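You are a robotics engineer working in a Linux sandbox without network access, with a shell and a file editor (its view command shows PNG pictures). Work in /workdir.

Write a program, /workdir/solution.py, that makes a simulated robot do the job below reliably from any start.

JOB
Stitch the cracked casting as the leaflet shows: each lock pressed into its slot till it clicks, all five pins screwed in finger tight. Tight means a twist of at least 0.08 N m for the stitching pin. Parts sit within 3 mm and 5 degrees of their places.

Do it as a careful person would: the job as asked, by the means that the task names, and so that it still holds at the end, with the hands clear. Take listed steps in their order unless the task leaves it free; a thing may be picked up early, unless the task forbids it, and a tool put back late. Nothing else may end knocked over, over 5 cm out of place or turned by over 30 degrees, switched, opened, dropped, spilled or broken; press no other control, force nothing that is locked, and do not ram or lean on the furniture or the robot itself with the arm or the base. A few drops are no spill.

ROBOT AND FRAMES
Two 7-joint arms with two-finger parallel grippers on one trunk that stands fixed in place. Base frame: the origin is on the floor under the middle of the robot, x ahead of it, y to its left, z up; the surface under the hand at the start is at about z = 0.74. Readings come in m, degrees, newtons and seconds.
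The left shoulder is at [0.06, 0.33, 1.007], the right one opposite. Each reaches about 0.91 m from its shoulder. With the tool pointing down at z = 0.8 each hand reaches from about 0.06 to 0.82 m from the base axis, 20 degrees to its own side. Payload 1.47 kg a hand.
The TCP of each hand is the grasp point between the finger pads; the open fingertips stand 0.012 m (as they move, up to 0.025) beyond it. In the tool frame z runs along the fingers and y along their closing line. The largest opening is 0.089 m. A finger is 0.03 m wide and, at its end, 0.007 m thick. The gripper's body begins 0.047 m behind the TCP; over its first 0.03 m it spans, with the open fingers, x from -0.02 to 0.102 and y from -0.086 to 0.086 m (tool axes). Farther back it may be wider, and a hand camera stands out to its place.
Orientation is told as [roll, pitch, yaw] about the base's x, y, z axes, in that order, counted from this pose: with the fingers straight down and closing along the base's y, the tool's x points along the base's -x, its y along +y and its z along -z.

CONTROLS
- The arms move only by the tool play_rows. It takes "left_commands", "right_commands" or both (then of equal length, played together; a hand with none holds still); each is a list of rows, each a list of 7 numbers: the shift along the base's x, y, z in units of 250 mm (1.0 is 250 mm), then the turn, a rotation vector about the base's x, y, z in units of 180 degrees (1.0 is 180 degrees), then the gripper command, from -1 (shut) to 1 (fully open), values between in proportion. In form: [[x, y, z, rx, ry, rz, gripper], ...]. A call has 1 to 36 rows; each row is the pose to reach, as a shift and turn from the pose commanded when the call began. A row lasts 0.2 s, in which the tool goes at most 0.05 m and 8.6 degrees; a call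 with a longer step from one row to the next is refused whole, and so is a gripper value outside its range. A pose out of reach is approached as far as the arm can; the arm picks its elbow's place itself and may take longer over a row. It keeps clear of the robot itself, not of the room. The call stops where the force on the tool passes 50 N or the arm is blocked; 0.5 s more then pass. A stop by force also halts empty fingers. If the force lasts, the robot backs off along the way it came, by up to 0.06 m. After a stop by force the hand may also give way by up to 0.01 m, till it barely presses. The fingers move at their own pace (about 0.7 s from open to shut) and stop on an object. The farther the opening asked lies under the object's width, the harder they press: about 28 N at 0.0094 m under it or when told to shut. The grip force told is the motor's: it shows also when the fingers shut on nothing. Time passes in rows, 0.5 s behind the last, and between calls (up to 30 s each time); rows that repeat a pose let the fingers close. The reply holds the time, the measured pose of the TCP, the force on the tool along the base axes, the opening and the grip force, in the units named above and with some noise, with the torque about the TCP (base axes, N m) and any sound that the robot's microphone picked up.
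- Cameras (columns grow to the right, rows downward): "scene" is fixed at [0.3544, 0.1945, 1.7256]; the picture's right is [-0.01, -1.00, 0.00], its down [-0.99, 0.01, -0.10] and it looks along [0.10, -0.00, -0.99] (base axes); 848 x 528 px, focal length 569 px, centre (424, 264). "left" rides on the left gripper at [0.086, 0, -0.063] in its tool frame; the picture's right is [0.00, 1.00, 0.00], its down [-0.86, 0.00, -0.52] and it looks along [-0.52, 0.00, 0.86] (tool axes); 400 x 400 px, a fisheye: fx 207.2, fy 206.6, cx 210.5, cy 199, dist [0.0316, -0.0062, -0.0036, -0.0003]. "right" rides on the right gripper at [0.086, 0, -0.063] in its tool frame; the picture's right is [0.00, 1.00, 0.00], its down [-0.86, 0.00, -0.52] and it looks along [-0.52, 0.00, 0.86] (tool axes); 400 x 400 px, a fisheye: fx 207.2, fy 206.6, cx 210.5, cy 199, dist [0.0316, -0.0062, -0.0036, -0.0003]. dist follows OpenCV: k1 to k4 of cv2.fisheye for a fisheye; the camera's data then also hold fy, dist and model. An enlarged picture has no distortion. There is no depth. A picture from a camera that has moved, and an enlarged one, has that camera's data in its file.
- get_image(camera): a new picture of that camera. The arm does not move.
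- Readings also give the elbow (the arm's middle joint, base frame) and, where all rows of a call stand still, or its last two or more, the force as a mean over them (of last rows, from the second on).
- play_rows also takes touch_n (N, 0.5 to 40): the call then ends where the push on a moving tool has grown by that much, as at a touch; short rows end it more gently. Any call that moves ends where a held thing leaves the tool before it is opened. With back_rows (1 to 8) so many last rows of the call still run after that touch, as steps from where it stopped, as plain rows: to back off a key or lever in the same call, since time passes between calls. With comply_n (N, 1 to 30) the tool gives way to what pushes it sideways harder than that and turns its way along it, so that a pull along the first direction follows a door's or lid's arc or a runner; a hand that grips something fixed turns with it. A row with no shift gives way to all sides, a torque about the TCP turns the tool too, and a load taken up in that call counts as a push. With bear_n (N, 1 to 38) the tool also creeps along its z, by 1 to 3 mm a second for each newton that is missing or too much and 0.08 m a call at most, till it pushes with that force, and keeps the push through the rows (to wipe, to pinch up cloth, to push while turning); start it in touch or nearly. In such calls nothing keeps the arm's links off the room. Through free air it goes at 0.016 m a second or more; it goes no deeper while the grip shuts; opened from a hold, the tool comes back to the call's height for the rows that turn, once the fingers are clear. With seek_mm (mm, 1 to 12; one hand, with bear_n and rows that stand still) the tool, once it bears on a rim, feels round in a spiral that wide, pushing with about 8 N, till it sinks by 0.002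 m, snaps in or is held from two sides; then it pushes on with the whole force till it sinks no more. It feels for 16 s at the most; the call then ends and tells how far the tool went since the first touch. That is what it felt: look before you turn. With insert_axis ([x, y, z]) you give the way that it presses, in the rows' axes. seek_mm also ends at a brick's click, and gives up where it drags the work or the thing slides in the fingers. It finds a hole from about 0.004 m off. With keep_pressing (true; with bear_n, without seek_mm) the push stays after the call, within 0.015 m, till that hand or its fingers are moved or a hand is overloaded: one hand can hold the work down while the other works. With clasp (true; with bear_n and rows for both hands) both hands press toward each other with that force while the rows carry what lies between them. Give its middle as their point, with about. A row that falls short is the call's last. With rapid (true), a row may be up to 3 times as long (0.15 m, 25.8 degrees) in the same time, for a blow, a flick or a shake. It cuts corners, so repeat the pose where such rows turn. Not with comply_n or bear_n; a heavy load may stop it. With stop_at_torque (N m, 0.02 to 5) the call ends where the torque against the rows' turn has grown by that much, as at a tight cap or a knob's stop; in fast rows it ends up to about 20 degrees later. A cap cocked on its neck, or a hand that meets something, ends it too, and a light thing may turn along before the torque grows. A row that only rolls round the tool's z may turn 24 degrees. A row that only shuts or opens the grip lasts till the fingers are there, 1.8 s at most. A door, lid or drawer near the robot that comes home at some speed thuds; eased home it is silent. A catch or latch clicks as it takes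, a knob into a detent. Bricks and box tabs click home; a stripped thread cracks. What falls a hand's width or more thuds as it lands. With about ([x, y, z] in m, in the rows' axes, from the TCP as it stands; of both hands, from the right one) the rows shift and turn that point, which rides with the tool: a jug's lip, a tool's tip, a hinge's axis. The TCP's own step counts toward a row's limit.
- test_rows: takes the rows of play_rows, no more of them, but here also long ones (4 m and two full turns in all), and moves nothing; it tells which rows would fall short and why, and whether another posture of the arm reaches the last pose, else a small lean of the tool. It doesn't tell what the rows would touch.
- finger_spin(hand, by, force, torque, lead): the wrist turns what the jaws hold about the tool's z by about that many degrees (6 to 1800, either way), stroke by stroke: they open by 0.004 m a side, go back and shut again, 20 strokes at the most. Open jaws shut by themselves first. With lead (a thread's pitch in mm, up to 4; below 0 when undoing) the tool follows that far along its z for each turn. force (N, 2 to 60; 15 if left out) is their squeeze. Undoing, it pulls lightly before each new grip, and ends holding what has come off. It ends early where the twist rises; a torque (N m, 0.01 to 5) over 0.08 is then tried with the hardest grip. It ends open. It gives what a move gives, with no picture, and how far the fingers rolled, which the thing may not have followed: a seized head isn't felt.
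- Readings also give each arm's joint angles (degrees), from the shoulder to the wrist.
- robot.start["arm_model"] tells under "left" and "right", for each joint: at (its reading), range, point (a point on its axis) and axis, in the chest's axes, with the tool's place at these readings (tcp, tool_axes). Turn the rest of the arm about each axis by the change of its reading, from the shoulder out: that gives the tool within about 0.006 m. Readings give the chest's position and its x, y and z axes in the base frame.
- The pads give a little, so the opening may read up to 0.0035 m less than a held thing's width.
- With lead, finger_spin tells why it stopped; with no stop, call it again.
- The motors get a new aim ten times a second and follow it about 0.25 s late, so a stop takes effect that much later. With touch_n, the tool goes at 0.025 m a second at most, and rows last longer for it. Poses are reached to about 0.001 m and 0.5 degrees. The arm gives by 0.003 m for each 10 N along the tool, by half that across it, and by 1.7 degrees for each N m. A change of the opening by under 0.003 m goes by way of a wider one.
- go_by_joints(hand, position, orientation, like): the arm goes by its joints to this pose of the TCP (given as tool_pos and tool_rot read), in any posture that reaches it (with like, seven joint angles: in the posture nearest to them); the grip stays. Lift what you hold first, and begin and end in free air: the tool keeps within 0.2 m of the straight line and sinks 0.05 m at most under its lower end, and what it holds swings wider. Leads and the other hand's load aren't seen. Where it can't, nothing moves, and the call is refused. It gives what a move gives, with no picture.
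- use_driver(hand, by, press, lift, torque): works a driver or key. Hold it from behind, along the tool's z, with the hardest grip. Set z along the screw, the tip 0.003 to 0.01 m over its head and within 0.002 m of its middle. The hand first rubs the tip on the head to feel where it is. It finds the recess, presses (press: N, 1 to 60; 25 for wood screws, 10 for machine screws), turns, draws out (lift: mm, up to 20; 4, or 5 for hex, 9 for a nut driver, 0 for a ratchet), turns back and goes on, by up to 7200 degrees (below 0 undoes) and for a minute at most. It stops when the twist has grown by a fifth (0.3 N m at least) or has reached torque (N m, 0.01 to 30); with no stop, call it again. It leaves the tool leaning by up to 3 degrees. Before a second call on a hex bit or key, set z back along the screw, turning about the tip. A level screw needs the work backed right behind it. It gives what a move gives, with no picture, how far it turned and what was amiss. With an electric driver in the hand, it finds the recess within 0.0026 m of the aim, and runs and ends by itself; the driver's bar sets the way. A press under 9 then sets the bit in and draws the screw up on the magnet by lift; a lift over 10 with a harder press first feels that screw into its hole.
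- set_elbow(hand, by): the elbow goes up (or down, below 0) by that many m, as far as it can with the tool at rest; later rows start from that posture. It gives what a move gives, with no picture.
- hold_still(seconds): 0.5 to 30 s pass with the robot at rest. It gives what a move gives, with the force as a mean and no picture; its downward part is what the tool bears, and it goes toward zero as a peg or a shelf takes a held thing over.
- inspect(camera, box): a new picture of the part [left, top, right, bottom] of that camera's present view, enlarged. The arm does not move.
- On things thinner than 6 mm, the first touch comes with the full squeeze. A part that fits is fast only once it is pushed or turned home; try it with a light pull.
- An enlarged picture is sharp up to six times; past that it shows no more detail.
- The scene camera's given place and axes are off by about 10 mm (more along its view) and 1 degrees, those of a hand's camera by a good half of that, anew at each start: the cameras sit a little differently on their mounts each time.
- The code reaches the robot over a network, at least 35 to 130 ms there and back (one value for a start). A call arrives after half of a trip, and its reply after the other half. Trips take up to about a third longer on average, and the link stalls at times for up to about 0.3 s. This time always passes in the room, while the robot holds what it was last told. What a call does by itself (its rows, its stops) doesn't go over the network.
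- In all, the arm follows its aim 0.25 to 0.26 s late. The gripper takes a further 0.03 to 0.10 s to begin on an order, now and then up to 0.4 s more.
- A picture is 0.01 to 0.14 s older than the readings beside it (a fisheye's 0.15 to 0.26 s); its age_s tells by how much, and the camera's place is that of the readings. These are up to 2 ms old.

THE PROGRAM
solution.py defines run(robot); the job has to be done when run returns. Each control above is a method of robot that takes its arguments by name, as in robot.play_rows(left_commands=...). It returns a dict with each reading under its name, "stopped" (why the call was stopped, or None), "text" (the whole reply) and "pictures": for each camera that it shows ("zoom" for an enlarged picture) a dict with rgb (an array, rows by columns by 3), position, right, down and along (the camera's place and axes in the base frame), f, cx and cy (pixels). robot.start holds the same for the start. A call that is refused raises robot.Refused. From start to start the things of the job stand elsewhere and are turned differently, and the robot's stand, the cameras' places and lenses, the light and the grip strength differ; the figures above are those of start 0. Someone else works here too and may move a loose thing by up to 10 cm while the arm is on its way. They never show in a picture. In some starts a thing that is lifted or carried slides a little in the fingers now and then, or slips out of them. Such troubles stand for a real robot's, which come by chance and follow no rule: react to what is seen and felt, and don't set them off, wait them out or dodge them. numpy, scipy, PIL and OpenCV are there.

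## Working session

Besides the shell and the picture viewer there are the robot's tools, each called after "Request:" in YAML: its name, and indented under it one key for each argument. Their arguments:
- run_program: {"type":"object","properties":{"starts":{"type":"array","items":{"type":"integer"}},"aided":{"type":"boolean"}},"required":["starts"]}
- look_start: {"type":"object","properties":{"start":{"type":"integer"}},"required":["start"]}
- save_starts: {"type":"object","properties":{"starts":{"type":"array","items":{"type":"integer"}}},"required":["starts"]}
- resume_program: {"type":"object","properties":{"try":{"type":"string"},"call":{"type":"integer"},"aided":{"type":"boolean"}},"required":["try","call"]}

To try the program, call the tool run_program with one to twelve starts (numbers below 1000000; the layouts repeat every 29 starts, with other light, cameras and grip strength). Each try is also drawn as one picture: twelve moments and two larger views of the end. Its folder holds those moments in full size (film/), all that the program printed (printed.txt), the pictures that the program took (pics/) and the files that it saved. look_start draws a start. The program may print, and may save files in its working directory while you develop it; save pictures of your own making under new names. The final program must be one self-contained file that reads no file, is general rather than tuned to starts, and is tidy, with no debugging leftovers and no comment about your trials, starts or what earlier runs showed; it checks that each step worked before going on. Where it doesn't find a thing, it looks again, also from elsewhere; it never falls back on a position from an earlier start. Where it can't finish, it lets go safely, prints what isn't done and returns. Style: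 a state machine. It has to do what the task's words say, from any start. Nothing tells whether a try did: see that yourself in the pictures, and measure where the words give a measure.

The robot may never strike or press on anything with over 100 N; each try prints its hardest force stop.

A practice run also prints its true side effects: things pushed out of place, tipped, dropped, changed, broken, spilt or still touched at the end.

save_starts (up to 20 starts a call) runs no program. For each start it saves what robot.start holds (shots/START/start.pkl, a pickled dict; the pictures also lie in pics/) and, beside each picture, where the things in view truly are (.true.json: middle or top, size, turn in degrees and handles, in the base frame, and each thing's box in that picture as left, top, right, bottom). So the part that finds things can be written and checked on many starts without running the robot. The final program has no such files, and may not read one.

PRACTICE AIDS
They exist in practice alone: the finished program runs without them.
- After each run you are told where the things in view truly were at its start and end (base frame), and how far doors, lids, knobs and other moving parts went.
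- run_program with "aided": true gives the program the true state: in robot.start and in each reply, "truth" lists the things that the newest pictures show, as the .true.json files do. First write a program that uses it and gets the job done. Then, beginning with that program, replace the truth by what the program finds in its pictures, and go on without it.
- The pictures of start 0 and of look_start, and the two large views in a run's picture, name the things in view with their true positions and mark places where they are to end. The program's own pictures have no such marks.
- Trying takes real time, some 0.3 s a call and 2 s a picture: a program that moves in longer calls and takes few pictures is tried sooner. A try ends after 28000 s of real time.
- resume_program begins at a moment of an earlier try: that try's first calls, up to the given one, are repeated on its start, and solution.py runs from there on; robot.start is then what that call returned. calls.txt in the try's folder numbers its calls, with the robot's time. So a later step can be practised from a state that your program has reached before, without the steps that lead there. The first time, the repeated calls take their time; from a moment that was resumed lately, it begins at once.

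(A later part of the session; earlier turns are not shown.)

```bash
cd /workdir && sed -n 1760,2060p solution.py
```

```text
            change = 0 if hand is self.hand else 4 if hand.lens.calibrated else 7
            if best is None and any(other is hand for other, _ in unfinished):
                self.seat = next(seat for other, seat in unfinished if other is hand)
                self.take_hand(hand)
                return State.CALIBRATE if not hand.lens.calibrated else State.REGRIP if shape is PIN else State.PRESS
            for part in bench.loose if self.open_seats() else ():
                if part.shape is shape:
                    grip = self.plan_fetch(hand, part, (math.inf if best is None else best.cost) - change)
                    best = best if grip is None else grip._replace(cost=grip.cost + change)
        if best is None:
            if self.count(("choose", len(bench.done))) > 2:
                return State.LEAVE
            bench.loose = [part for part in bench.loose if part.shape.colour != shape.colour]
            return State.SEARCH
        self.grip = best
        self.take_hand(best.hand)
        return State.EXAMINE if best.hand.lens.calibrated else State.CALIBRATE

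    def examine(self):
        """Look at the chosen part from over its grip; from a second place too unless it plainly stands there."""
        hand, bench, part = self.hand, self.bench, self.grip.part
        self.failed.append(self.grip.tool)
        self.travel(lifted(self.grip.tool, HOVER), self.grip.opening, [self.grip.tool])
        self.failed.pop()
        hand.steady()
        views = [hand.look(part.middle, part.shape.radius + 0.022)]
        found = bench.sight(part.shape.colour, views, part.middle, 0.016, [part])
        if found is None or not found.stands_on_mat or found.support < 0.62:
            across = hand.tool[:3, 1] * np.sign(hand.tool[:3, 1] @ (hand.shoulder - hand.tool[:3, 3]))
            self.travel(hand.within_reach(shifted(hand.tool, 0.05 * across + 0.02 * UP), 0.008))
            hand.steady()
            views.append(hand.look(part.middle, part.shape.radius + 0.03))
            found = bench.sight(part.shape.colour, views, part.middle, 0.026, [part])
        bench.forget(part)
        if found is None or not found.sure:
            bench.doubted.append(part.middle)
            self.lost_at = part.middle
            raise Trouble(f"the {part.shape.name} is not where it was")
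        tumbled = found.shape in self.dropped or not found.stands_on_mat
        if found.shape is not PIN and tumbled and not bench.knows_way_up(found):
            found = right_way_up(found, hand.look(found.middle, 0.04))
            bench.told = found.frame
        bench.loose.append(found)
        self.grip = self.plan_fetch(hand, found) if found.shape is part.shape else None
        if self.grip is None:
            raise Trouble(f"the {found.shape.name} here is not to be taken now")
        return State.PICK

    # Bringing a part to its seat

    def pick(self):
        hand, grip, hover = self.hand, self.grip, lifted(self.grip.tool, HOVER)
        self.failed.append(grip.tool)
        if (distance(hand.tool, hover) > 0.012 or np.linalg.norm(turn_between(hand.tool, hover)) > 7
                or abs(hand.opening - grip.opening) > 0.01):
            self.travel(hover, grip.opening, [grip.tool])
        self.bench.forget(grip.part)
        self.lost_at, hand.asked = grip.part.middle, grip.opening
        self.close_on(grip.tool, grip.width, grip.part.shape.name)
        held = shifted(grip.held, (inverse(hand.tool) @ grip.tool @ grip.held - grip.held)[:3, 3] * [1, 0, 1])
        self.grip = grip._replace(held=held)
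        self.failed.pop()
        self.take_up()
        return State.CARRY

    def take_up(self):
        self.holding, self.hand.clicked = True, False
        self.lost_at = self.bench.told = None
        self.tries["carry"] = self.tries["insert"] = self.tries["casting gone"] = 0
        self.withdraw(HOVER)

    def plan_onward(self):
        self.grip = self.grip._replace(tool=self.hand.tool)
        seats = self.open_seats() if self.tries["insert"] < 4 and self.tries["carry"] < 5 else []
        rests = mat_rests(self.bench, self.hand, self.lead, self.grip.part)
        self.place = plan_place(self.bench, self.grip, seats, rests, self.failed)
        if self.place is None:
            raise Trouble(f"there is nowhere to put the {self.grip.part.shape.name}")

    def carry(self):
        self.count("carry")
        self.plan_onward()
        place = self.place
        self.failed.append(place.tool)
        self.travel(shifted(place.tool, UP * (0.018 + (place.seat.depth if place.seat else 0))), then=[place.tool])
        self.failed.pop()
        return State.ALIGN

    def align(self):
        """See how the part lies in the fingers, and where the seat is, in one picture."""
        hand, bench, shape, before = self.hand, self.bench, self.grip.part.shape, self.place
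        hand.steady()
        self.check_hold()
        expected = hand.tool @ self.grip.held
        view = hand.look(apply(expected, shape.middle) - 0.01 * UP, shape.radius + 0.02)
        seen = locate_held(shape, expected, view, felt=self.tries["insert"] > 0)
        if seen.sure or (shape is PIN and seen.support > 0.55):
            self.grip = self.grip._replace(held=straightened(shape, inverse(view.tool) @ seen.frame))
        if before.seat and not bench.track_casting(view, [(shape, seen.frame)]) and self.count("casting gone") == 1:
            self.casting_seen = False
            raise Trouble("the casting is not where it was")
        self.plan_onward()
        if self.place.seat is not before.seat or np.linalg.norm(turn_between(hand.tool, self.place.tool)) > 25 or (
                math.hypot(*(self.place.tool - hand.tool)[:2, 3]) > 0.025):
            return State.CARRY if self.tries["carry"] < 7 else State.SET_DOWN
        return State.INSERT if self.place.seat else State.SET_DOWN

    def depth_of_held(self):
        """How far the held part reaches under the casting's top."""
        lowest = apply(self.hand.tool @ self.grip.held, self.grip.part.shape.skin)[:, 2].min()
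        return self.bench.casting[2, 3] - lowest

    def insert(self):
        """Lower the part into its seat by feel."""
        hand, bench, shape, seat = self.hand, self.bench, self.grip.part.shape, self.place.seat
        goal = self.place.tool
        self.count("insert")
        foot = apply(self.grip.held, shape.middle) + shape.half[2] * (-UP @ goal[:3, :3])
        above = shifted(goal, UP * (bench.casting[2, 3] - apply(goal, foot)[2] + 0.003))
        if not hand.move(above, 0.005, touch_n=5):
            hand.settle(above, foot, 0.0005)
            self.check_hold()
            hand.shift(-UP * ((hand.tool - goal)[2, 3] + 0.002 * (shape is PIN)), 0.0009, touch_n=9)
        self.check_hold()
        enough = 0.002 if shape is PIN else 0.003
        if -0.002 < self.depth_of_held() < enough and (shape is not PIN or tool_lean(hand.tool) < 5):
            hand.follow([hand.tool] * 3, bear_n=8, seek_mm=2, insert_axis=[0.0, 0.0, -1.0])
            self.check_hold()
        depth = self.depth_of_held()
        if depth < enough:
            print(f"INSERT: the {shape.name} stopped {1000 * depth:.1f} mm deep")
            frame = shifted(hand.tool @ self.grip.held, UP * (depth - np.clip(depth, 0, 0.0005)))
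            self.grip = self.grip._replace(held=inverse(hand.tool) @ frame)
            hand.shift(UP * 0.01, 0.005)
            return State.ALIGN
        self.seat, self.holding = seat, False
        bench.filled.add(seat)
        hand.relax()
        if shape is PIN and ready_to_screw(self.grip.held):
            return State.SCREW
        self.let_go()
        self.withdraw(0.04 if shape is PIN else 0.02)
        return State.CHOOSE if shape is PIN else State.PRESS

    def set_down(self):
        """Put the held part on the mat, to take it up again in a better grip."""
        hand, part, place = self.hand, self.grip.part, self.place
        if place is not None and place.seat is None and distance(hand.tool, place.tool) < 0.05:
            if not hand.move(shifted(place.tool, 0.006 * UP), 0.005, touch_n=4):
                hand.move(shifted(place.tool, -0.0015 * UP), 0.001, touch_n=3)
        else:
            hand.shift(UP * (TABLE - hand.tool[2, 3]), 0.004, touch_n=4)
        self.check_hold()
        self.bench.told = hand.tool @ self.grip.held
        self.lost_at = apply(self.bench.told, part.shape.middle)
        self.failed.append(hand.tool)
        self.let_go()
        self.withdraw(HOVER)
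        return State.SEARCH if self.count("set down") < 30 else State.LEAVE

    # Making a part fast

    def press(self):
        """Press the lock home with the shut fingertips."""
        hand, bench, seat = self.hand, self.bench, self.seat
        attempt, top = self.count(("press", seat)), bench.casting[2, 3] + LOCK_HEIGHT - SLOT_DEPTH
        yaws = heading(bench.casting[:3, 0]) + np.arange(0, 360, 90 if attempt > 2 else 180)
        above = plan_upright(bench, hand, seat, yaws, top + 0.013, 0.0)
        if above is None:
            raise Trouble(f"{seat.name} cannot be reached")
        if distance(hand.tool, above) < 0.015 and np.linalg.norm(turn_between(hand.tool, above)) < 5:
            hand.asked = 0.0
            hand.follow([above] * 3)
        else:
            self.travel(above, 0.0)
        pressed = hand.shift(-UP * 0.033, 0.0015, touch_n=min(14 + 6 * attempt, 30)) or hand.force[2] > 12
        height = hand.tool[2, 3] - fingertip(0.0) - top
        down = pressed and abs(height) < 0.0015
        if down and hand.clicked:
            self.confirmed.add(seat)
        self.withdraw(HOVER)
        return State.PULL if attempt % 2 == 0 and seat not in self.confirmed else State.VERIFY

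    def pull(self):
        """Try a lock that does not click with a light pull. If it comes out, it was upside down."""
        hand, bench, seat = self.hand, self.bench, self.seat
        lock, opening = self.see_seat().topped(-UP), 0.02
        yaws = heading(bench.casting[:3, 0]) + np.array([0, 180])
        tool = plan_upright(bench, hand, seat, yaws, bench.casting[2, 3] + 0.002, opening)
        if tool is None:
            raise Trouble(f"{seat.name} cannot be reached")
        self.travel(lifted(tool, 0.025), opening)
        self.close_on(tool, 2 * LOBE_RADIUS, seat.name)
        self.grip = Grip(0, hand, lock, tool, 2 * LOBE_RADIUS, opening, inverse(hand.tool) @ lock.frame)
        if hand.shift(UP * 0.012, 0.001, touch_n=7) or hand.opening < LOBE_RADIUS:
            self.confirmed.add(seat)
            self.let_go()
            self.withdraw(HOVER)
            return State.VERIFY
        bench.filled.remove(seat)
        self.take_up()
        return State.CARRY

    def see_seat(self):
        """The part in the seat in work; where there is none, the seat is empty."""
        bench, seat = self.bench, self.seat
        self.hand.steady()
        middle = apply(bench.casting, [seat.x, seat.y, 0.012 if seat.shape is PIN else 0.004])
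        view = self.hand.look(middle, seat.shape.radius + 0.02)
        tracked = bench.track_casting(view)
        part = locate_seated(seat, bench.casting, view)
        if part.sure:
            return part
        self.casting_seen = tracked
        if self.count(("unseen", seat)) % 2 == 0:
            bench.filled.discard(seat)
            self.confirmed.discard(seat)
            self.lost_at = middle
        raise Trouble(f"{seat.name} does not show in its seat")

    def regrip(self):
        """Take a pin that stands in its hole by two flats, with the tool on its axis."""
        hand, bench, seat = self.hand, self.bench, self.seat
        top = seat.frame(bench.casting, seat.depth)[2, 3] + HEAD_HALF
        start = 130 - 60 * (self.tries["unseen", seat] % 3)
        tool = plan_upright(bench, hand, seat, range(0, 360, 15), top - 0.011, 0.03, start)
        if tool is None:
            raise Trouble(f"{seat.name} cannot be reached")
        self.travel(lifted(tool, 0.055), 0.03, [tool])
        pin = self.see_seat()
        top = min(pin.frame[2, 3] + HEAD_HALF, top)
        tool = plan_upright(bench, hand, seat, heading(pin.frame[:3, 0]) + np.arange(0, 360, 60), top - 0.011, 0.03)
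        if tool is None:
            raise Trouble(f"{seat.name} cannot be reached")
        self.travel(lifted(tool, 0.025))
        self.close_on(tool, HEAD_FLATS, seat.name)
        return State.SCREW

    def screw(self):
        """Run the pin down in long strokes of the wrist, then tighten it."""
        hand, seat = self.hand, self.seat
        x, y, lowest = seat.frame(self.bench.casting, seat.home_depth)[:3, 3] + UP * (fingertip(HEAD_FLATS) - 0.005)
        height = max(hand.tool[2, 3], lowest)
        if self.count(("screw", seat)) > 5:
            return State.LEAVE
        for _ in range(11):
            angle = min(hand.roll + ROLL_LIMIT, 300.0)
            sink = min(height - lowest, THREAD_PITCH * angle / 360)
            if hand.twist(hand.tool, -angle, sink, stop_at_torque=0.06):
                break
            height -= sink
            hand.grip(0.024)
            flats = min((ROLL_LIMIT - hand.roll) // 60, 5)
            hand.twist(pose([x, y, height], tool_axes(tool_yaw(hand.tool))), 60 * flats)
            hand.grip(0.0)
            if hand.opening < 0.6 * HEAD_FLATS:
                break
        hand.grip(0.024)
        reply = hand.call("finger_spin", hand=hand.side, by=360, lead=1000 * THREAD_PITCH, torque=TIGHT_TORQUE)
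        if "rose to the torque" in reply["text"]:
            self.confirmed.add(seat)
        hand.grip(0.026)
        self.withdraw(0.055)
        return State.VERIFY

    def verify(self):
        """A part is done when it felt fast and is seen at its depth."""
        seat, part = self.seat, self.see_seat()
        rise = part.frame[2, 3] - seat.frame(self.bench.casting, seat.home_depth)[2, 3]
        if seat not in self.confirmed or abs(rise) > 0.002:
            raise Trouble(f"{seat.name} is not fast yet, {1000 * rise:.1f} mm over its place")
        self.bench.done.add(seat)
        self.hand.clicked = False
        return State.CHOOSE

    # When something has gone wrong, and at the end

    def get_clear(self):
        """Let go of what is not carried, and rise from the work."""
        if not self.holding:
            self.let_go()
        if self.hand.tool[2, 3] < TABLE + 0.11:
            self.withdraw(TABLE + 0.12 - self.hand.tool[2, 3])

    def recover(self):
        self.get_clear()
        return self.resume()

    def leave(self):
        if self.holding:
            self.set_down()
        self.get_clear()
        self.park()
        return State.END


def run(robot):
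    Job(robot).run()
```

Request:
run_program:
  starts: [72,75,78,79,84,86,88,90,102,110,111,112]
  aided: false

```text
start 72: the program ran to its end; ended at 942 s after 520 calls; force stops 0; side effects: none; picture: runs/021_start72/film.png
truly, at the start (base frame, m): medium stitching lock middle [0.687, 0.321, 0.748], turned -138.0 degrees; long stitching lock middle [0.652, 0.402, 0.748], turned 112.0 degrees; long stitching lock middle [0.762, 0.434, 0.748], turned 117.0 degrees; medium stitching lock middle [0.48, 0.14, 0.748], turned 43.0 degrees; short stitching lock middle [0.551, 0.256, 0.748], turned -126.0 degrees; short stitching lock middle [0.523, 0.425, 0.748], turned 32.0 degrees; stitching pin middle [0.504, -0.149, 0.759], turned -127.0 degrees; stitching pin middle [0.826, -0.172, 0.759], turned -98.0 degrees; stitching pin middle [0.688, -0.253, 0.759], turned 103.0 degrees; stitching pin middle [0.648, -0.249, 0.759], turned 69.0 degrees; stitching pin middle [0.45, -0.198, 0.759], turned -54.0 degrees; wooden caddy middle [0.417, 0.675, 0.762], turned -90.0 degrees; brass wire wheel middle [0.477, -0.347, 0.747], turned -56.0 degrees; pin rack middle [0.642, -0.165, 0.749], turned -90.0 degrees; brass wire wheel middle [0.582, -0.347, 0.747], turned -39.0 degrees; red nylon wheel middle [0.477, -0.441, 0.747], turned -22.0 degrees
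truly, at the end (base frame, m): medium stitching lock middle [0.643, 0.049, 0.765], turned -90.0 degrees; long stitching lock middle [0.628, 0.133, 0.765], turned 90.0 degrees; long stitching lock middle [0.63, 0.091, 0.765], turned 90.0 degrees; medium stitching lock middle [0.621, 0.175, 0.765], turned 90.0 degrees; short stitching lock middle [0.638, 0.007, 0.765], turned -90.0 degrees; short stitching lock middle [0.636, -0.035, 0.765], turned -90.0 degrees; stitching pin middle [0.628, 0.112, 0.771], turned -50.0 degrees; stitching pin middle [0.636, -0.014, 0.771], turned -90.0 degrees; stitching pin middle [0.642, 0.028, 0.771], turned 110.0 degrees; stitching pin middle [0.637, 0.07, 0.771], turned 89.0 degrees; stitching pin middle [0.625, 0.154, 0.771], turned 6.0 degrees; steel wire wheel middle [0.477, -0.535, 0.747], turned -73.0 degrees; red nylon wheel middle [0.477, -0.441, 0.747], turned -22.0 degrees; wooden caddy middle [0.417, 0.675, 0.762], turned -90.0 degrees; brass wire wheel middle [0.477, -0.347, 0.747], turned -56.0 degrees; red nylon wheel middle [0.582, -0.535, 0.747], turned -5.0 degrees
All six locks are pressed in and all five pins are tight.

start 75: the program ran to its end; ended at 699 s after 385 calls; force stops 0; side effects: none; picture: runs/021_start75/film.png
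truly, at the start (base frame, m): medium stitching lock middle [0.412, 0.354, 0.748], turned 87.0 degrees; long stitching lock middle [0.746, 0.551, 0.748], turned 90.0 degrees; long stitching lock middle [0.603, 0.549, 0.748], turned -101.0 degrees; medium stitching lock middle [0.584, 0.4, 0.748], turned 13.0 degrees; short stitching lock middle [0.393, 0.5, 0.748], turned 119.0 degrees; short stitching lock middle [0.698, 0.323, 0.748], turned -103.0 degrees; stitching pin middle [0.681, -0.096, 0.759], turned 151.0 degrees; stitching pin middle [0.703, -0.005, 0.759], turned -123.0 degrees; stitching pin middle [0.494, 0.058, 0.759], turned -179.0 degrees; stitching pin middle [0.696, 0.115, 0.759], turned 116.0 degrees; stitching pin middle [0.709, -0.058, 0.759], turned 25.0 degrees; brush head gearbox middle [0.5, -0.535, 0.81], turned -90.0 degrees; steel wire wheel middle [0.427, -0.385, 0.747], turned -73.0 degrees; red nylon wheel middle [0.532, -0.385, 0.747], turned -5.0 degrees; red nylon wheel middle [0.427, -0.291, 0.747], turned -22.0 degrees; spacer collar middle [0.462, -0.67, 0.747], turned -21.0 degrees
truly, at the end (base frame, m): medium stitching lock middle [0.571, 0.325, 0.765], turned 90.0 degrees; long stitching lock middle [0.58, 0.241, 0.765], turned 90.0 degrees; long stitching lock middle [0.578, 0.283, 0.765], turned -90.0 degrees; medium stitching lock middle [0.593, 0.199, 0.765], turned 89.0 degrees; short stitching lock middle [0.588, 0.157, 0.765], turned 90.0 degrees; short stitching lock middle [0.508, 0.267, 0.745], turned -93.0 degrees; stitching pin middle [0.681, -0.096, 0.759], turned 151.0 degrees; stitching pin middle [0.703, -0.005, 0.759], turned -123.0 degrees; stitching pin middle [0.494, 0.058, 0.759], turned -179.0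 degrees; stitching pin middle [0.696, 0.115, 0.759], turned 116.0 degrees; stitching pin middle [0.709, -0.058, 0.759], turned 25.0 degrees; brush head gearbox middle [0.5, -0.535, 0.81], turned -90.0 degrees; steel wire wheel middle [0.427, -0.385, 0.747], turned -73.0 degrees; spacer collar middle [0.397, -0.67, 0.747], turned -90.0 degrees; spacer collar middle [0.462, -0.67, 0.747], turned -21.0 degrees; red nylon wheel middle [0.427, -0.291, 0.747], turned -22.0 degrees
CARRY: the long lock has slipped out
PICK: the short lock has slipped out
CARRY: the short lock has slipped out
CARRY: the short lock has slipped out
Not done: short lock 2, pin 1, pin 2, pin 3, pin 4, pin 5

start 78: the program ran to its end; ended at 964 s after 555 calls; force stops 0; side effects: none; picture: runs/021_start78/film.png
truly, at the start (base frame, m): medium stitching lock middle [0.467, 0.192, 0.748], turned 118.0 degrees; long stitching lock middle [0.465, 0.403, 0.748], turned -4.0 degrees; long stitching lock middle [0.599, 0.381, 0.748], turned -157.0 degrees; medium stitching lock middle [0.694, 0.27, 0.748], turned 178.0 degrees; short stitching lock middle [0.584, 0.292, 0.748], turned -97.0 degrees; short stitching lock middle [0.763, 0.404, 0.748], turned 80.0 degrees; stitching pin middle [0.482, -0.154, 0.759], turned -180.0 degrees; stitching pin middle [0.793, -0.178, 0.759], turned -11.0 degrees; stitching pin middle [0.56, -0.063, 0.759], turned -21.0 degrees; stitching pin middle [0.448, -0.007, 0.759], turned -54.0 degrees; stitching pin middle [0.7, 0.216, 0.759], turned 91.0 degrees; cracked casting middle [0.582, 0.12, 0.753], turned -90.0 degrees; pin rack middle [0.605, -0.109, 0.749], turned -90.0 degrees; brass wire wheel middle [0.427, -0.297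, 0.747], turned -56.0 degrees; brass wire wheel middle [0.532, -0.297, 0.747], turned -39.0 degrees
truly, at the end (base frame, m): medium stitching lock middle [0.571, 0.225, 0.765], turned 90.0 degrees; long stitching lock middle [0.578, 0.183, 0.765], turned -90.0 degrees; long stitching lock middle [0.58, 0.141, 0.765], turned 90.0 degrees; medium stitching lock middle [0.593, 0.099, 0.765], turned 89.0 degrees; short stitching lock middle [0.588, 0.057, 0.765], turned -90.0 degrees; short stitching lock middle [0.586, 0.015, 0.765], turned 90.0 degrees; stitching pin middle [0.592, 0.078, 0.771], turned -110.0 degrees; stitching pin middle [0.586, 0.036, 0.771], turned 9.0 degrees; stitching pin middle [0.587, 0.12, 0.771], turned 73.0 degrees; stitching pin middle [0.575, 0.204, 0.771], turned 7.0 degrees; stitching pin middle [0.578, 0.162, 0.771], turned -171.0 degrees; steel wire wheel middle [0.427, -0.485, 0.747], turned -73.0 degrees; red nylon wheel middle [0.427, -0.391, 0.747], turned -22.0 degrees; brush head gearbox middle [0.5, -0.635, 0.81], turned -90.0 degrees; red nylon wheel middle [0.532, -0.485, 0.747], turned -5.0 degrees; wooden caddy middle [0.367, 0.725, 0.762], turned -90.0 degrees
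PICK: the fingers shut to 0 mm, not on the medium lock
VERIFY: pin 4 does not show in its seat
All six locks are pressed in and all five pins are tight.

start 79: the program ran to its end; ended at 918 s after 511 calls; force stops 0; side effects: none; picture: runs/021_start79/film.png
truly, at the start (base frame, m): medium stitching lock middle [0.582, 0.315, 0.748], turned -23.0 degrees; long stitching lock middle [0.637, 0.38, 0.748], turned -7.0 degrees; long stitching lock middle [0.683, 0.282, 0.748], turned 75.0 degrees; medium stitching lock middle [0.66, 0.461, 0.748], turned -21.0 degrees; short stitching lock middle [0.5, 0.096, 0.748], turned 78.0 degrees; short stitching lock middle [0.706, 0.446, 0.748], turned -55.0 degrees; stitching pin middle [0.737, 0.16, 0.759], turned 34.0 degrees; stitching pin middle [0.519, 0.04, 0.759], turned -180.0 degrees; stitching pin middle [0.441, 0.038, 0.759], turned -150.0 degrees; stitching pin middle [0.767, -0.176, 0.759], turned -157.0 degrees; stitching pin middle [0.73, -0.047, 0.759], turned 131.0 degrees; pin rack middle [0.642, -0.115, 0.749], turned -90.0 degrees; brass wire wheel middle [0.477, -0.297, 0.747], turned -56.0 degrees; cracked casting middle [0.632, 0.12, 0.753], turned -90.0 degrees; brass wire wheel middle [0.582, -0.297, 0.747], turned -39.0 degrees; red nylon wheel middle [0.477, -0.391, 0.747], turned -22.0 degrees
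truly, at the end (base frame, m): medium stitching lock middle [0.643, 0.099, 0.765], turned -90.0 degrees; long stitching lock middle [0.63, 0.141, 0.765], turned -90.0 degrees; long stitching lock middle [0.628, 0.183, 0.765], turned 90.0 degrees; medium stitching lock middle [0.621, 0.225, 0.765], turned -90.0 degrees; short stitching lock middle [0.636, 0.015, 0.765], turned 90.0 degrees; short stitching lock middle [0.638, 0.057, 0.765], turned -90.0 degrees; stitching pin middle [0.628, 0.162, 0.771], turned 122.0 degrees; stitching pin middle [0.625, 0.204, 0.771], turned -110.0 degrees; stitching pin middle [0.637, 0.12, 0.771], turned -109.0 degrees; stitching pin middle [0.636, 0.036, 0.771], turned -151.0 degrees; stitching pin middle [0.642, 0.078, 0.771], turned 130.0 degrees; steel wire wheel middle [0.477, -0.485, 0.747], turned -73.0 degrees; red nylon wheel middle [0.477, -0.391, 0.747], turned -22.0 degrees; wooden caddy middle [0.417, 0.725, 0.762], turned -90.0 degrees; brush head gearbox middle [0.55, -0.635, 0.81], turned -90.0 degrees; brass wire wheel middle [0.477, -0.297, 0.747], turned -56.0 degrees
All six locks are pressed in and all five pins are tight.

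start 84: the program ran to its end; ended at 912 s after 500 calls; force stops 0; side effects: none; picture: runs/021_start84/film.png
truly, at the start (base frame, m): medium stitching lock middle [0.46, 0.257, 0.748], turned 123.0 degrees; long stitching lock middle [0.774, 0.383, 0.748], turned 62.0 degrees; long stitching lock middle [0.64, 0.39, 0.748], turned -78.0 degrees; medium stitching lock middle [0.733, 0.017, 0.748], turned -173.0 degrees; short stitching lock middle [0.595, 0.307, 0.748], turned 141.0 degrees; short stitching lock middle [0.515, 0.002, 0.748], turned 134.0 degrees; stitching pin middle [0.45, 0.019, 0.759], turned -170.0 degrees; stitching pin middle [0.778, -0.166, 0.759], turned 179.0 degrees; stitching pin middle [0.491, -0.244, 0.759], turned 139.0 degrees; stitching pin middle [0.751, -0.044, 0.759], turned -125.0 degrees; stitching pin middle [0.488, -0.052, 0.759], turned 38.0 degrees; pin rack middle [0.642, -0.165, 0.749], turned -90.0 degrees; cracked casting middle [0.632, 0.07, 0.753], turned -90.0 degrees; brass wire wheel middle [0.477, -0.347, 0.747], turned -56.0 degrees; brass wire wheel middle [0.582, -0.347, 0.747], turned -39.0 degrees; red nylon wheel middle [0.477, -0.441, 0.747], turned -22.0 degrees
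truly, at the end (base frame, m): medium stitching lock middle [0.643, 0.049, 0.765], turned 89.0 degrees; long stitching lock middle [0.63, 0.091, 0.765], turned 90.0 degrees; long stitching lock middle [0.628, 0.133, 0.765], turned -90.0 degrees; medium stitching lock middle [0.621, 0.175, 0.765], turned -90.0 degrees; short stitching lock middle [0.635, -0.035, 0.765], turned 90.0 degrees; short stitching lock middle [0.637, 0.007, 0.765], turned 90.0 degrees; stitching pin middle [0.625, 0.154, 0.771], turned -112.0 degrees; stitching pin middle [0.635, -0.014, 0.771], turned -172.0 degrees; stitching pin middle [0.637, 0.07, 0.771], turned 170.0 degrees; stitching pin middle [0.641, 0.028, 0.771], turned -129.0 degrees; stitching pin middle [0.628, 0.112, 0.771], turned 131.0 degrees; steel wire wheel middle [0.477, -0.535, 0.747], turned -73.0 degrees; red nylon wheel middle [0.477, -0.441, 0.747], turned -22.0 degrees; wooden caddy middle [0.417, 0.675, 0.762], turned -90.0 degrees; brass wire wheel middle [0.477, -0.347, 0.747], turned -56.0 degrees; red nylon wheel middle [0.582, -0.535, 0.747], turned -5.0 degrees
All six locks are pressed in and all five pins are tight.

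start 86: the program ran to its end; ended at 917 s after 520 calls; force stops 0; side effects: none; picture: runs/021_start86/film.png
truly, at the start (base frame, m): medium stitching lock middle [0.452, 0.391, 0.748], turned -173.0 degrees; long stitching lock middle [0.719, 0.327, 0.748], turned 56.0 degrees; long stitching lock middle [0.623, 0.266, 0.748], turned -121.0 degrees; medium stitching lock middle [0.537, 0.243, 0.748], turned 148.0 degrees; short stitching lock middle [0.582, 0.386, 0.748], turned 78.0 degrees; short stitching lock middle [0.498, 0.025, 0.748], turned -165.0 degrees; stitching pin middle [0.717, -0.244, 0.759], turned -142.0 degrees; stitching pin middle [0.742, 0.06, 0.759], turned 13.0 degrees; stitching pin middle [0.439, -0.136, 0.759], turned -5.0 degrees; stitching pin middle [0.505, 0.071, 0.759], turned -11.0 degrees; stitching pin middle [0.506, -0.071, 0.759], turned -113.0 degrees; pin rack middle [0.642, -0.165, 0.749], turned -90.0 degrees; brass wire wheel middle [0.477, -0.347, 0.747], turned -56.0 degrees; brass wire wheel middle [0.582, -0.347, 0.747], turned -39.0 degrees; cracked casting middle [0.632, 0.07, 0.753], turned -90.0 degrees; red nylon wheel middle [0.477, -0.441, 0.747], turned -22.0 degrees
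truly, at the end (base frame, m): medium stitching lock middle [0.62, 0.175, 0.765], turned 90.0 degrees; long stitching lock middle [0.63, 0.091, 0.765], turned 90.0 degrees; long stitching lock middle [0.627, 0.133, 0.765], turned -90.0 degrees; medium stitching lock middle [0.643, 0.049, 0.765], turned 90.0 degrees; short stitching lock middle [0.638, 0.007, 0.765], turned 90.0 degrees; short stitching lock middle [0.636, -0.035, 0.765], turned -90.0 degrees; stitching pin middle [0.636, -0.014, 0.771], turned -110.0 degrees; stitching pin middle [0.642, 0.028, 0.771], turned 9.0 degrees; stitching pin middle [0.637, 0.07, 0.771], turned 71.0 degrees; stitching pin middle [0.628, 0.112, 0.771], turned 71.0 degrees; stitching pin middle [0.624, 0.154, 0.771], turned -50.0 degrees; steel wire wheel middle [0.477, -0.535, 0.747], turned -73.0 degrees; red nylon wheel middle [0.477, -0.441, 0.747], turned -22.0 degrees; wooden caddy middle [0.417, 0.675, 0.762], turned -90.0 degrees; brass wire wheel middle [0.477, -0.347, 0.747], turned -56.0 degrees; red nylon wheel middle [0.582, -0.535, 0.747], turned -5.0 degrees
All six locks are pressed in and all five pins are tight.

start 88: the program ran to its end; ended at 946 s after 528 calls; force stops 0; side effects: none; picture: runs/021_start88/film.png
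truly, at the start (base frame, m): medium stitching lock middle [0.659, 0.563, 0.748], turned -77.0 degrees; long stitching lock middle [0.61, 0.408, 0.748], turned 37.0 degrees; long stitching lock middle [0.764, 0.345, 0.748], turned -173.0 degrees; medium stitching lock middle [0.592, 0.492, 0.748], turned 84.0 degrees; short stitching lock middle [0.519, 0.373, 0.748], turned -81.0 degrees; short stitching lock middle [0.476, 0.318, 0.748], turned 113.0 degrees; stitching pin middle [0.523, 0.245, 0.759], turned 68.0 degrees; stitching pin middle [0.765, -0.059, 0.759], turned -83.0 degrees; stitching pin middle [0.527, 0.135, 0.759], turned 99.0 degrees; stitching pin middle [0.749, 0.113, 0.759], turned 156.0 degrees; stitching pin middle [0.51, -0.055, 0.759], turned -27.0 degrees; brass wire wheel middle [0.477, -0.197, 0.747], turned -56.0 degrees; pin rack middle [0.642, -0.015, 0.749], turned -90.0 degrees; brass wire wheel middle [0.582, -0.197, 0.747], turned -39.0 degrees; cracked casting middle [0.632, 0.22, 0.753], turned -90.0 degrees; red nylon wheel middle [0.477, -0.291, 0.747], turned -22.0 degrees
truly, at the end (base frame, m): medium stitching lock middle [0.62, 0.325, 0.765], turned -90.0 degrees; long stitching lock middle [0.629, 0.241, 0.765], turned -90.0 degrees; long stitching lock middle [0.627, 0.283, 0.765], turned 90.0 degrees; medium stitching lock middle [0.642, 0.199, 0.765], turned 89.0 degrees; short stitching lock middle [0.637, 0.157, 0.765], turned -90.0 degrees; short stitching lock middle [0.635, 0.115, 0.765], turned 90.0 degrees; stitching pin middle [0.627, 0.262, 0.771], turned 91.0 degrees; stitching pin middle [0.635, 0.136, 0.771], turned -68.0 degrees; stitching pin middle [0.624, 0.304, 0.771], turned 150.0 degrees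; stitching pin middle [0.641, 0.178, 0.771], turned 150.0 degrees; stitching pin middle [0.636, 0.22, 0.771], turned 10.0 degrees; steel wire wheel middle [0.477, -0.385, 0.747], turned -73.0 degrees; brush head gearbox middle [0.55, -0.535, 0.81], turned -90.0 degrees; spacer collar middle [0.447, -0.67, 0.747], turned -90.0 degrees; spacer collar middle [0.512, -0.67, 0.747], turned -21.0 degrees; red nylon wheel middle [0.477, -0.291, 0.747], turned -22.0 degrees
All six locks are pressed in and all five pins are tight.

start 90: the program ran to its end; ended at 1004 s after 585 calls; force stops 0; side effects: none; picture: runs/021_start90/film.png
truly, at the start (base frame, m): medium stitching lock middle [0.525, 0.029, 0.748], turned 170.0 degrees; long stitching lock middle [0.726, 0.305, 0.748], turned -47.0 degrees; long stitching lock middle [0.466, 0.095, 0.748], turned 139.0 degrees; medium stitching lock middle [0.475, 0.275, 0.748], turned 74.0 degrees; short stitching lock middle [0.631, 0.354, 0.748], turned -1.0 degrees; short stitching lock middle [0.445, 0.39, 0.748], turned 11.0 degrees; stitching pin middle [0.792, -0.221, 0.759], turned -50.0 degrees; stitching pin middle [0.514, -0.026, 0.759], turned -59.0 degrees; stitching pin middle [0.442, -0.244, 0.759], turned 45.0 degrees; stitching pin middle [0.735, 0.128, 0.759], turned -129.0 degrees; stitching pin middle [0.554, -0.24, 0.759], turned 51.0 degrees; cracked casting middle [0.632, 0.07, 0.753], turned -90.0 degrees; brass wire wheel middle [0.477, -0.347, 0.747], turned -56.0 degrees; pin rack middle [0.642, -0.165, 0.749], turned -90.0 degrees; brass wire wheel middle [0.582, -0.347, 0.747], turned -39.0 degrees; red nylon wheel middle [0.477, -0.441, 0.747], turned -22.0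 degrees
truly, at the end (base frame, m): medium stitching lock middle [0.643, 0.049, 0.765], turned -90.0 degrees; long stitching lock middle [0.628, 0.133, 0.765], turned -90.0 degrees; long stitching lock middle [0.63, 0.091, 0.765], turned 90.0 degrees; medium stitching lock middle [0.621, 0.175, 0.765], turned 89.0 degrees; short stitching lock middle [0.636, -0.035, 0.765], turned -90.0 degrees; short stitching lock middle [0.638, 0.007, 0.765], turned -90.0 degrees; stitching pin middle [0.636, -0.014, 0.771], turned -28.0 degrees; stitching pin middle [0.625, 0.154, 0.771], turned 8.0 degrees; stitching pin middle [0.637, 0.07, 0.771], turned 61.0 degrees; stitching pin middle [0.628, 0.112, 0.771], turned -60.0 degrees; stitching pin middle [0.642, 0.028, 0.771], turned 74.0 degrees; steel wire wheel middle [0.477, -0.535, 0.747], turned -73.0 degrees; red nylon wheel middle [0.477, -0.441, 0.747], turned -22.0 degrees; wooden caddy middle [0.417, 0.675, 0.762], turned -90.0 degrees; brass wire wheel middle [0.477, -0.347, 0.747], turned -56.0 degrees; red nylon wheel middle [0.582, -0.535, 0.747], turned -5.0 degrees
INSERT: the medium lock has slipped out
All six locks are pressed in and all five pins are tight.

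start 102: the program ran to its end; ended at 874 s after 504 calls; force stops 0; side effects: none; picture: runs/021_start102/film.png
truly, at the start (base frame, m): medium stitching lock middle [0.426, 0.126, 0.748], turned -26.0 degrees; long stitching lock middle [0.784, 0.445, 0.748], turned 92.0 degrees; long stitching lock middle [0.486, 0.344, 0.748], turned -178.0 degrees; medium stitching lock middle [0.545, 0.478, 0.748], turned 79.0 degrees; short stitching lock middle [0.565, 0.331, 0.748], turned 115.0 degrees; short stitching lock middle [0.699, 0.207, 0.748], turned 112.0 degrees; stitching pin middle [0.692, 0.152, 0.759], turned 73.0 degrees; stitching pin middle [0.463, -0.027, 0.759], turned 50.0 degrees; stitching pin middle [0.475, 0.112, 0.759], turned -42.0 degrees; stitching pin middle [0.689, 0.098, 0.759], turned 158.0 degrees; stitching pin middle [0.405, 0.016, 0.759], turned -85.0 degrees; pin rack middle [0.592, -0.065, 0.749], turned -90.0 degrees; cracked casting middle [0.582, 0.17, 0.753], turned -90.0 degrees; brass wire wheel middle [0.427, -0.247, 0.747], turned -56.0 degrees; brass wire wheel middle [0.532, -0.247, 0.747], turned -39.0 degrees; red nylon wheel middle [0.427, -0.341, 0.747], turned -22.0 degrees
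truly, at the end (base frame, m): medium stitching lock middle [0.593, 0.149, 0.765], turned -90.0 degrees; long stitching lock middle [0.578, 0.233, 0.765], turned 89.0 degrees; long stitching lock middle [0.58, 0.191, 0.765], turned 90.0 degrees; medium stitching lock middle [0.571, 0.275, 0.765], turned 89.0 degrees; short stitching lock middle [0.586, 0.065, 0.765], turned 92.0 degrees; short stitching lock middle [0.588, 0.107, 0.765], turned 90.0 degrees; stitching pin middle [0.592, 0.128, 0.771], turned 71.0 degrees; stitching pin middle [0.587, 0.17, 0.771], turned 133.0 degrees; stitching pin middle [0.578, 0.212, 0.771], turned 11.0 degrees; stitching pin middle [0.575, 0.254, 0.771], turned 170.0 degrees; stitching pin middle [0.586, 0.086, 0.771], turned 11.0 degrees; steel wire wheel middle [0.427, -0.435, 0.747], turned -73.0 degrees; brush head gearbox middle [0.5, -0.585, 0.81], turned -90.0 degrees; red nylon wheel middle [0.427, -0.341, 0.747], turned -22.0 degrees; red nylon wheel middle [0.532, -0.435, 0.747], turned -5.0 degrees; spacer collar middle [0.397, -0.72, 0.747], turned -90.0 degrees
All six locks are pressed in and all five pins are tight.

start 110: the program ran to its end; ended at 898 s after 520 calls; force stops 0; side effects: none; picture: runs/021_start110/film.png
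truly, at the start (base frame, m): medium stitching lock middle [0.422, 0.409, 0.748], turned 82.0 degrees; long stitching lock middle [0.522, 0.528, 0.748], turned 143.0 degrees; long stitching lock middle [0.394, 0.551, 0.748], turned -138.0 degrees; medium stitching lock middle [0.567, 0.418, 0.748], turned -147.0 degrees; short stitching lock middle [0.629, 0.281, 0.748], turned -3.0 degrees; short stitching lock middle [0.421, 0.357, 0.748], turned 160.0 degrees; stitching pin middle [0.722, -0.06, 0.759], turned -93.0 degrees; stitching pin middle [0.369, 0.17, 0.759], turned -39.0 degrees; stitching pin middle [0.599, 0.066, 0.759], turned -88.0 degrees; stitching pin middle [0.422, 0.056, 0.759], turned -129.0 degrees; stitching pin middle [0.525, -0.09, 0.759], turned 54.0 degrees; pin rack middle [0.542, -0.015, 0.749], turned -90.0 degrees; brass wire wheel middle [0.482, -0.197, 0.747], turned -39.0 degrees; cracked casting middle [0.532, 0.22, 0.753], turned -90.0 degrees; brass wire wheel middle [0.377, -0.197, 0.747], turned -56.0 degrees; leaflet middle [0.756, 0.211, 0.873], turned -92.0 degrees
truly, at the end (base frame, m): medium stitching lock middle [0.521, 0.325, 0.765], turned 90.0 degrees; long stitching lock middle [0.528, 0.283, 0.765], turned 90.0 degrees; long stitching lock middle [0.53, 0.241, 0.765], turned 90.0 degrees; medium stitching lock middle [0.543, 0.199, 0.765], turned 90.0 degrees; short stitching lock middle [0.537, 0.157, 0.765], turned -91.0 degrees; short stitching lock middle [0.535, 0.115, 0.765], turned 90.0 degrees; stitching pin middle [0.535, 0.136, 0.771], turned -71.0 degrees; stitching pin middle [0.528, 0.262, 0.771], turned 27.0 degrees; stitching pin middle [0.525, 0.304, 0.771], turned -30.0 degrees; stitching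 pin middle [0.537, 0.22, 0.771], turned -49.0 degrees; stitching pin middle [0.542, 0.178, 0.771], turned 133.0 degrees; brush head gearbox middle [0.45, -0.535, 0.81], turned -90.0 degrees; steel wire wheel middle [0.377, -0.385, 0.747], turned -73.0 degrees; spacer collar middle [0.347, -0.67, 0.747], turned -90.0 degrees; spacer collar middle [0.412, -0.67, 0.747], turned -21.0 degrees; red nylon wheel middle [0.482, -0.385, 0.747], turned -5.0 degrees
PICK: the fingers shut to 0 mm, not on the medium lock
INSERT: the pin stopped 1.7 mm deep
All six locks are pressed in and all five pins are tight.

start 111: the program ran to its end; ended at 1018 s after 548 calls; force stops 0; side effects: none; picture: runs/021_start111/film.png
truly, at the start (base frame, m): medium stitching lock middle [0.662, 0.426, 0.748], turned 21.0 degrees; long stitching lock middle [0.677, 0.29, 0.748], turned 99.0 degrees; long stitching lock middle [0.438, 0.49, 0.748], turned -163.0 degrees; medium stitching lock middle [0.516, 0.451, 0.748], turned 48.0 degrees; short stitching lock middle [0.753, 0.418, 0.748], turned 172.0 degrees; short stitching lock middle [0.703, 0.077, 0.748], turned 69.0 degrees; stitching pin middle [0.486, 0.059, 0.759], turned -76.0 degrees; stitching pin middle [0.703, 0.173, 0.759], turned 4.0 degrees; stitching pin middle [0.472, -0.092, 0.759], turned -150.0 degrees; stitching pin middle [0.43, 0.12, 0.759], turned -12.0 degrees; stitching pin middle [0.425, -0.055, 0.759], turned -46.0 degrees; pin rack middle [0.592, -0.115, 0.749], turned -90.0 degrees; cracked casting middle [0.582, 0.12, 0.753], turned -90.0 degrees; brass wire wheel middle [0.427, -0.297, 0.747], turned -56.0 degrees; brass wire wheel middle [0.532, -0.297, 0.747], turned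 -39.0 degrees
truly, at the end (base frame, m): medium stitching lock middle [0.593, 0.099, 0.765], turned -90.0 degrees; long stitching lock middle [0.578, 0.183, 0.765], turned 90.0 degrees; long stitching lock middle [0.58, 0.141, 0.765], turned 90.0 degrees; medium stitching lock middle [0.571, 0.225, 0.765], turned -90.0 degrees; short stitching lock middle [0.586, 0.015, 0.765], turned 90.0 degrees; short stitching lock middle [0.588, 0.057, 0.765], turned 90.0 degrees; stitching pin middle [0.586, 0.036, 0.771], turned -18.0 degrees; stitching pin middle [0.592, 0.078, 0.771], turned -8.0 degrees; stitching pin middle [0.587, 0.12, 0.771], turned -132.0 degrees; stitching pin middle [0.578, 0.162, 0.771], turned 7.0 degrees; stitching pin middle [0.575, 0.204, 0.771], turned 12.0 degrees; steel wire wheel middle [0.427, -0.485, 0.747], turned -73.0 degrees; red nylon wheel middle [0.427, -0.391, 0.747], turned -22.0 degrees; brush head gearbox middle [0.5, -0.635, 0.81], turned -90.0 degrees; red nylon wheel middle [0.532, -0.485, 0.747], turned -5.0 degrees; wooden caddy middle [0.367, 0.725, 0.762], turned -90.0 degrees
PICK: the fingers shut to 0 mm, not on the medium lock
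PICK: the pin has slipped out
All six locks are pressed in and all five pins are tight.

start 112: the program ran to its end; ended at 1147 s after 709 calls; force stops 0; side effects: none; picture: runs/021_start112/film.png
truly, at the start (base frame, m): medium stitching lock middle [0.644, 0.372, 0.748], turned -146.0 degrees; long stitching lock middle [0.639, 0.516, 0.748], turned -42.0 degrees; long stitching lock middle [0.522, 0.348, 0.748], turned 39.0 degrees; medium stitching lock middle [0.444, 0.314, 0.748], turned -57.0 degrees; short stitching lock middle [0.709, 0.178, 0.748], turned 13.0 degrees; short stitching lock middle [0.438, 0.483, 0.748], turned -144.0 degrees; stitching pin middle [0.434, 0.131, 0.759], turned 95.0 degrees; stitching pin middle [0.427, 0.005, 0.759], turned -41.0 degrees; stitching pin middle [0.682, -0.161, 0.759], turned 14.0 degrees; stitching pin middle [0.592, 0.014, 0.759], turned 0.0 degrees; stitching pin middle [0.706, -0.026, 0.759], turned 39.0 degrees; brass wire wheel middle [0.427, -0.247, 0.747], turned -56.0 degrees; pin rack middle [0.592, -0.065, 0.749], turned -90.0 degrees; brass wire wheel middle [0.532, -0.247, 0.747], turned -39.0 degrees; cracked casting middle [0.582, 0.17, 0.753], turned -90.0 degrees; red nylon wheel middle [0.427, -0.341, 0.747], turned -22.0 degrees
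truly, at the end (base frame, m): medium stitching lock middle [0.571, 0.275, 0.765], turned -90.0 degrees; long stitching lock middle [0.58, 0.191, 0.765], turned -90.0 degrees; long stitching lock middle [0.578, 0.233, 0.765], turned 90.0 degrees; medium stitching lock middle [0.593, 0.149, 0.765], turned -90.0 degrees; short stitching lock middle [0.588, 0.107, 0.765], turned -90.0 degrees; short stitching lock middle [0.586, 0.065, 0.765], turned 90.0 degrees; stitching pin middle [0.575, 0.254, 0.771], turned 132.0 degrees; stitching pin middle [0.587, 0.17, 0.771], turned 7.0 degrees; stitching pin middle [0.586, 0.086, 0.771], turned -169.0 degrees; stitching pin middle [0.578, 0.212, 0.771], turned 72.0 degrees; stitching pin middle [0.592, 0.128, 0.771], turned 51.0 degrees; steel wire wheel middle [0.427, -0.435, 0.747], turned -73.0 degrees; brush head gearbox middle [0.5, -0.585, 0.81], turned -90.0 degrees; red nylon wheel middle [0.427, -0.341, 0.747], turned -22.0 degrees; red nylon wheel middle [0.532, -0.435, 0.747], turned -5.0 degrees; spacer collar middle [0.397, -0.72, 0.747], turned -90.0 degrees
All six locks are pressed in and all five pins are tight.
```

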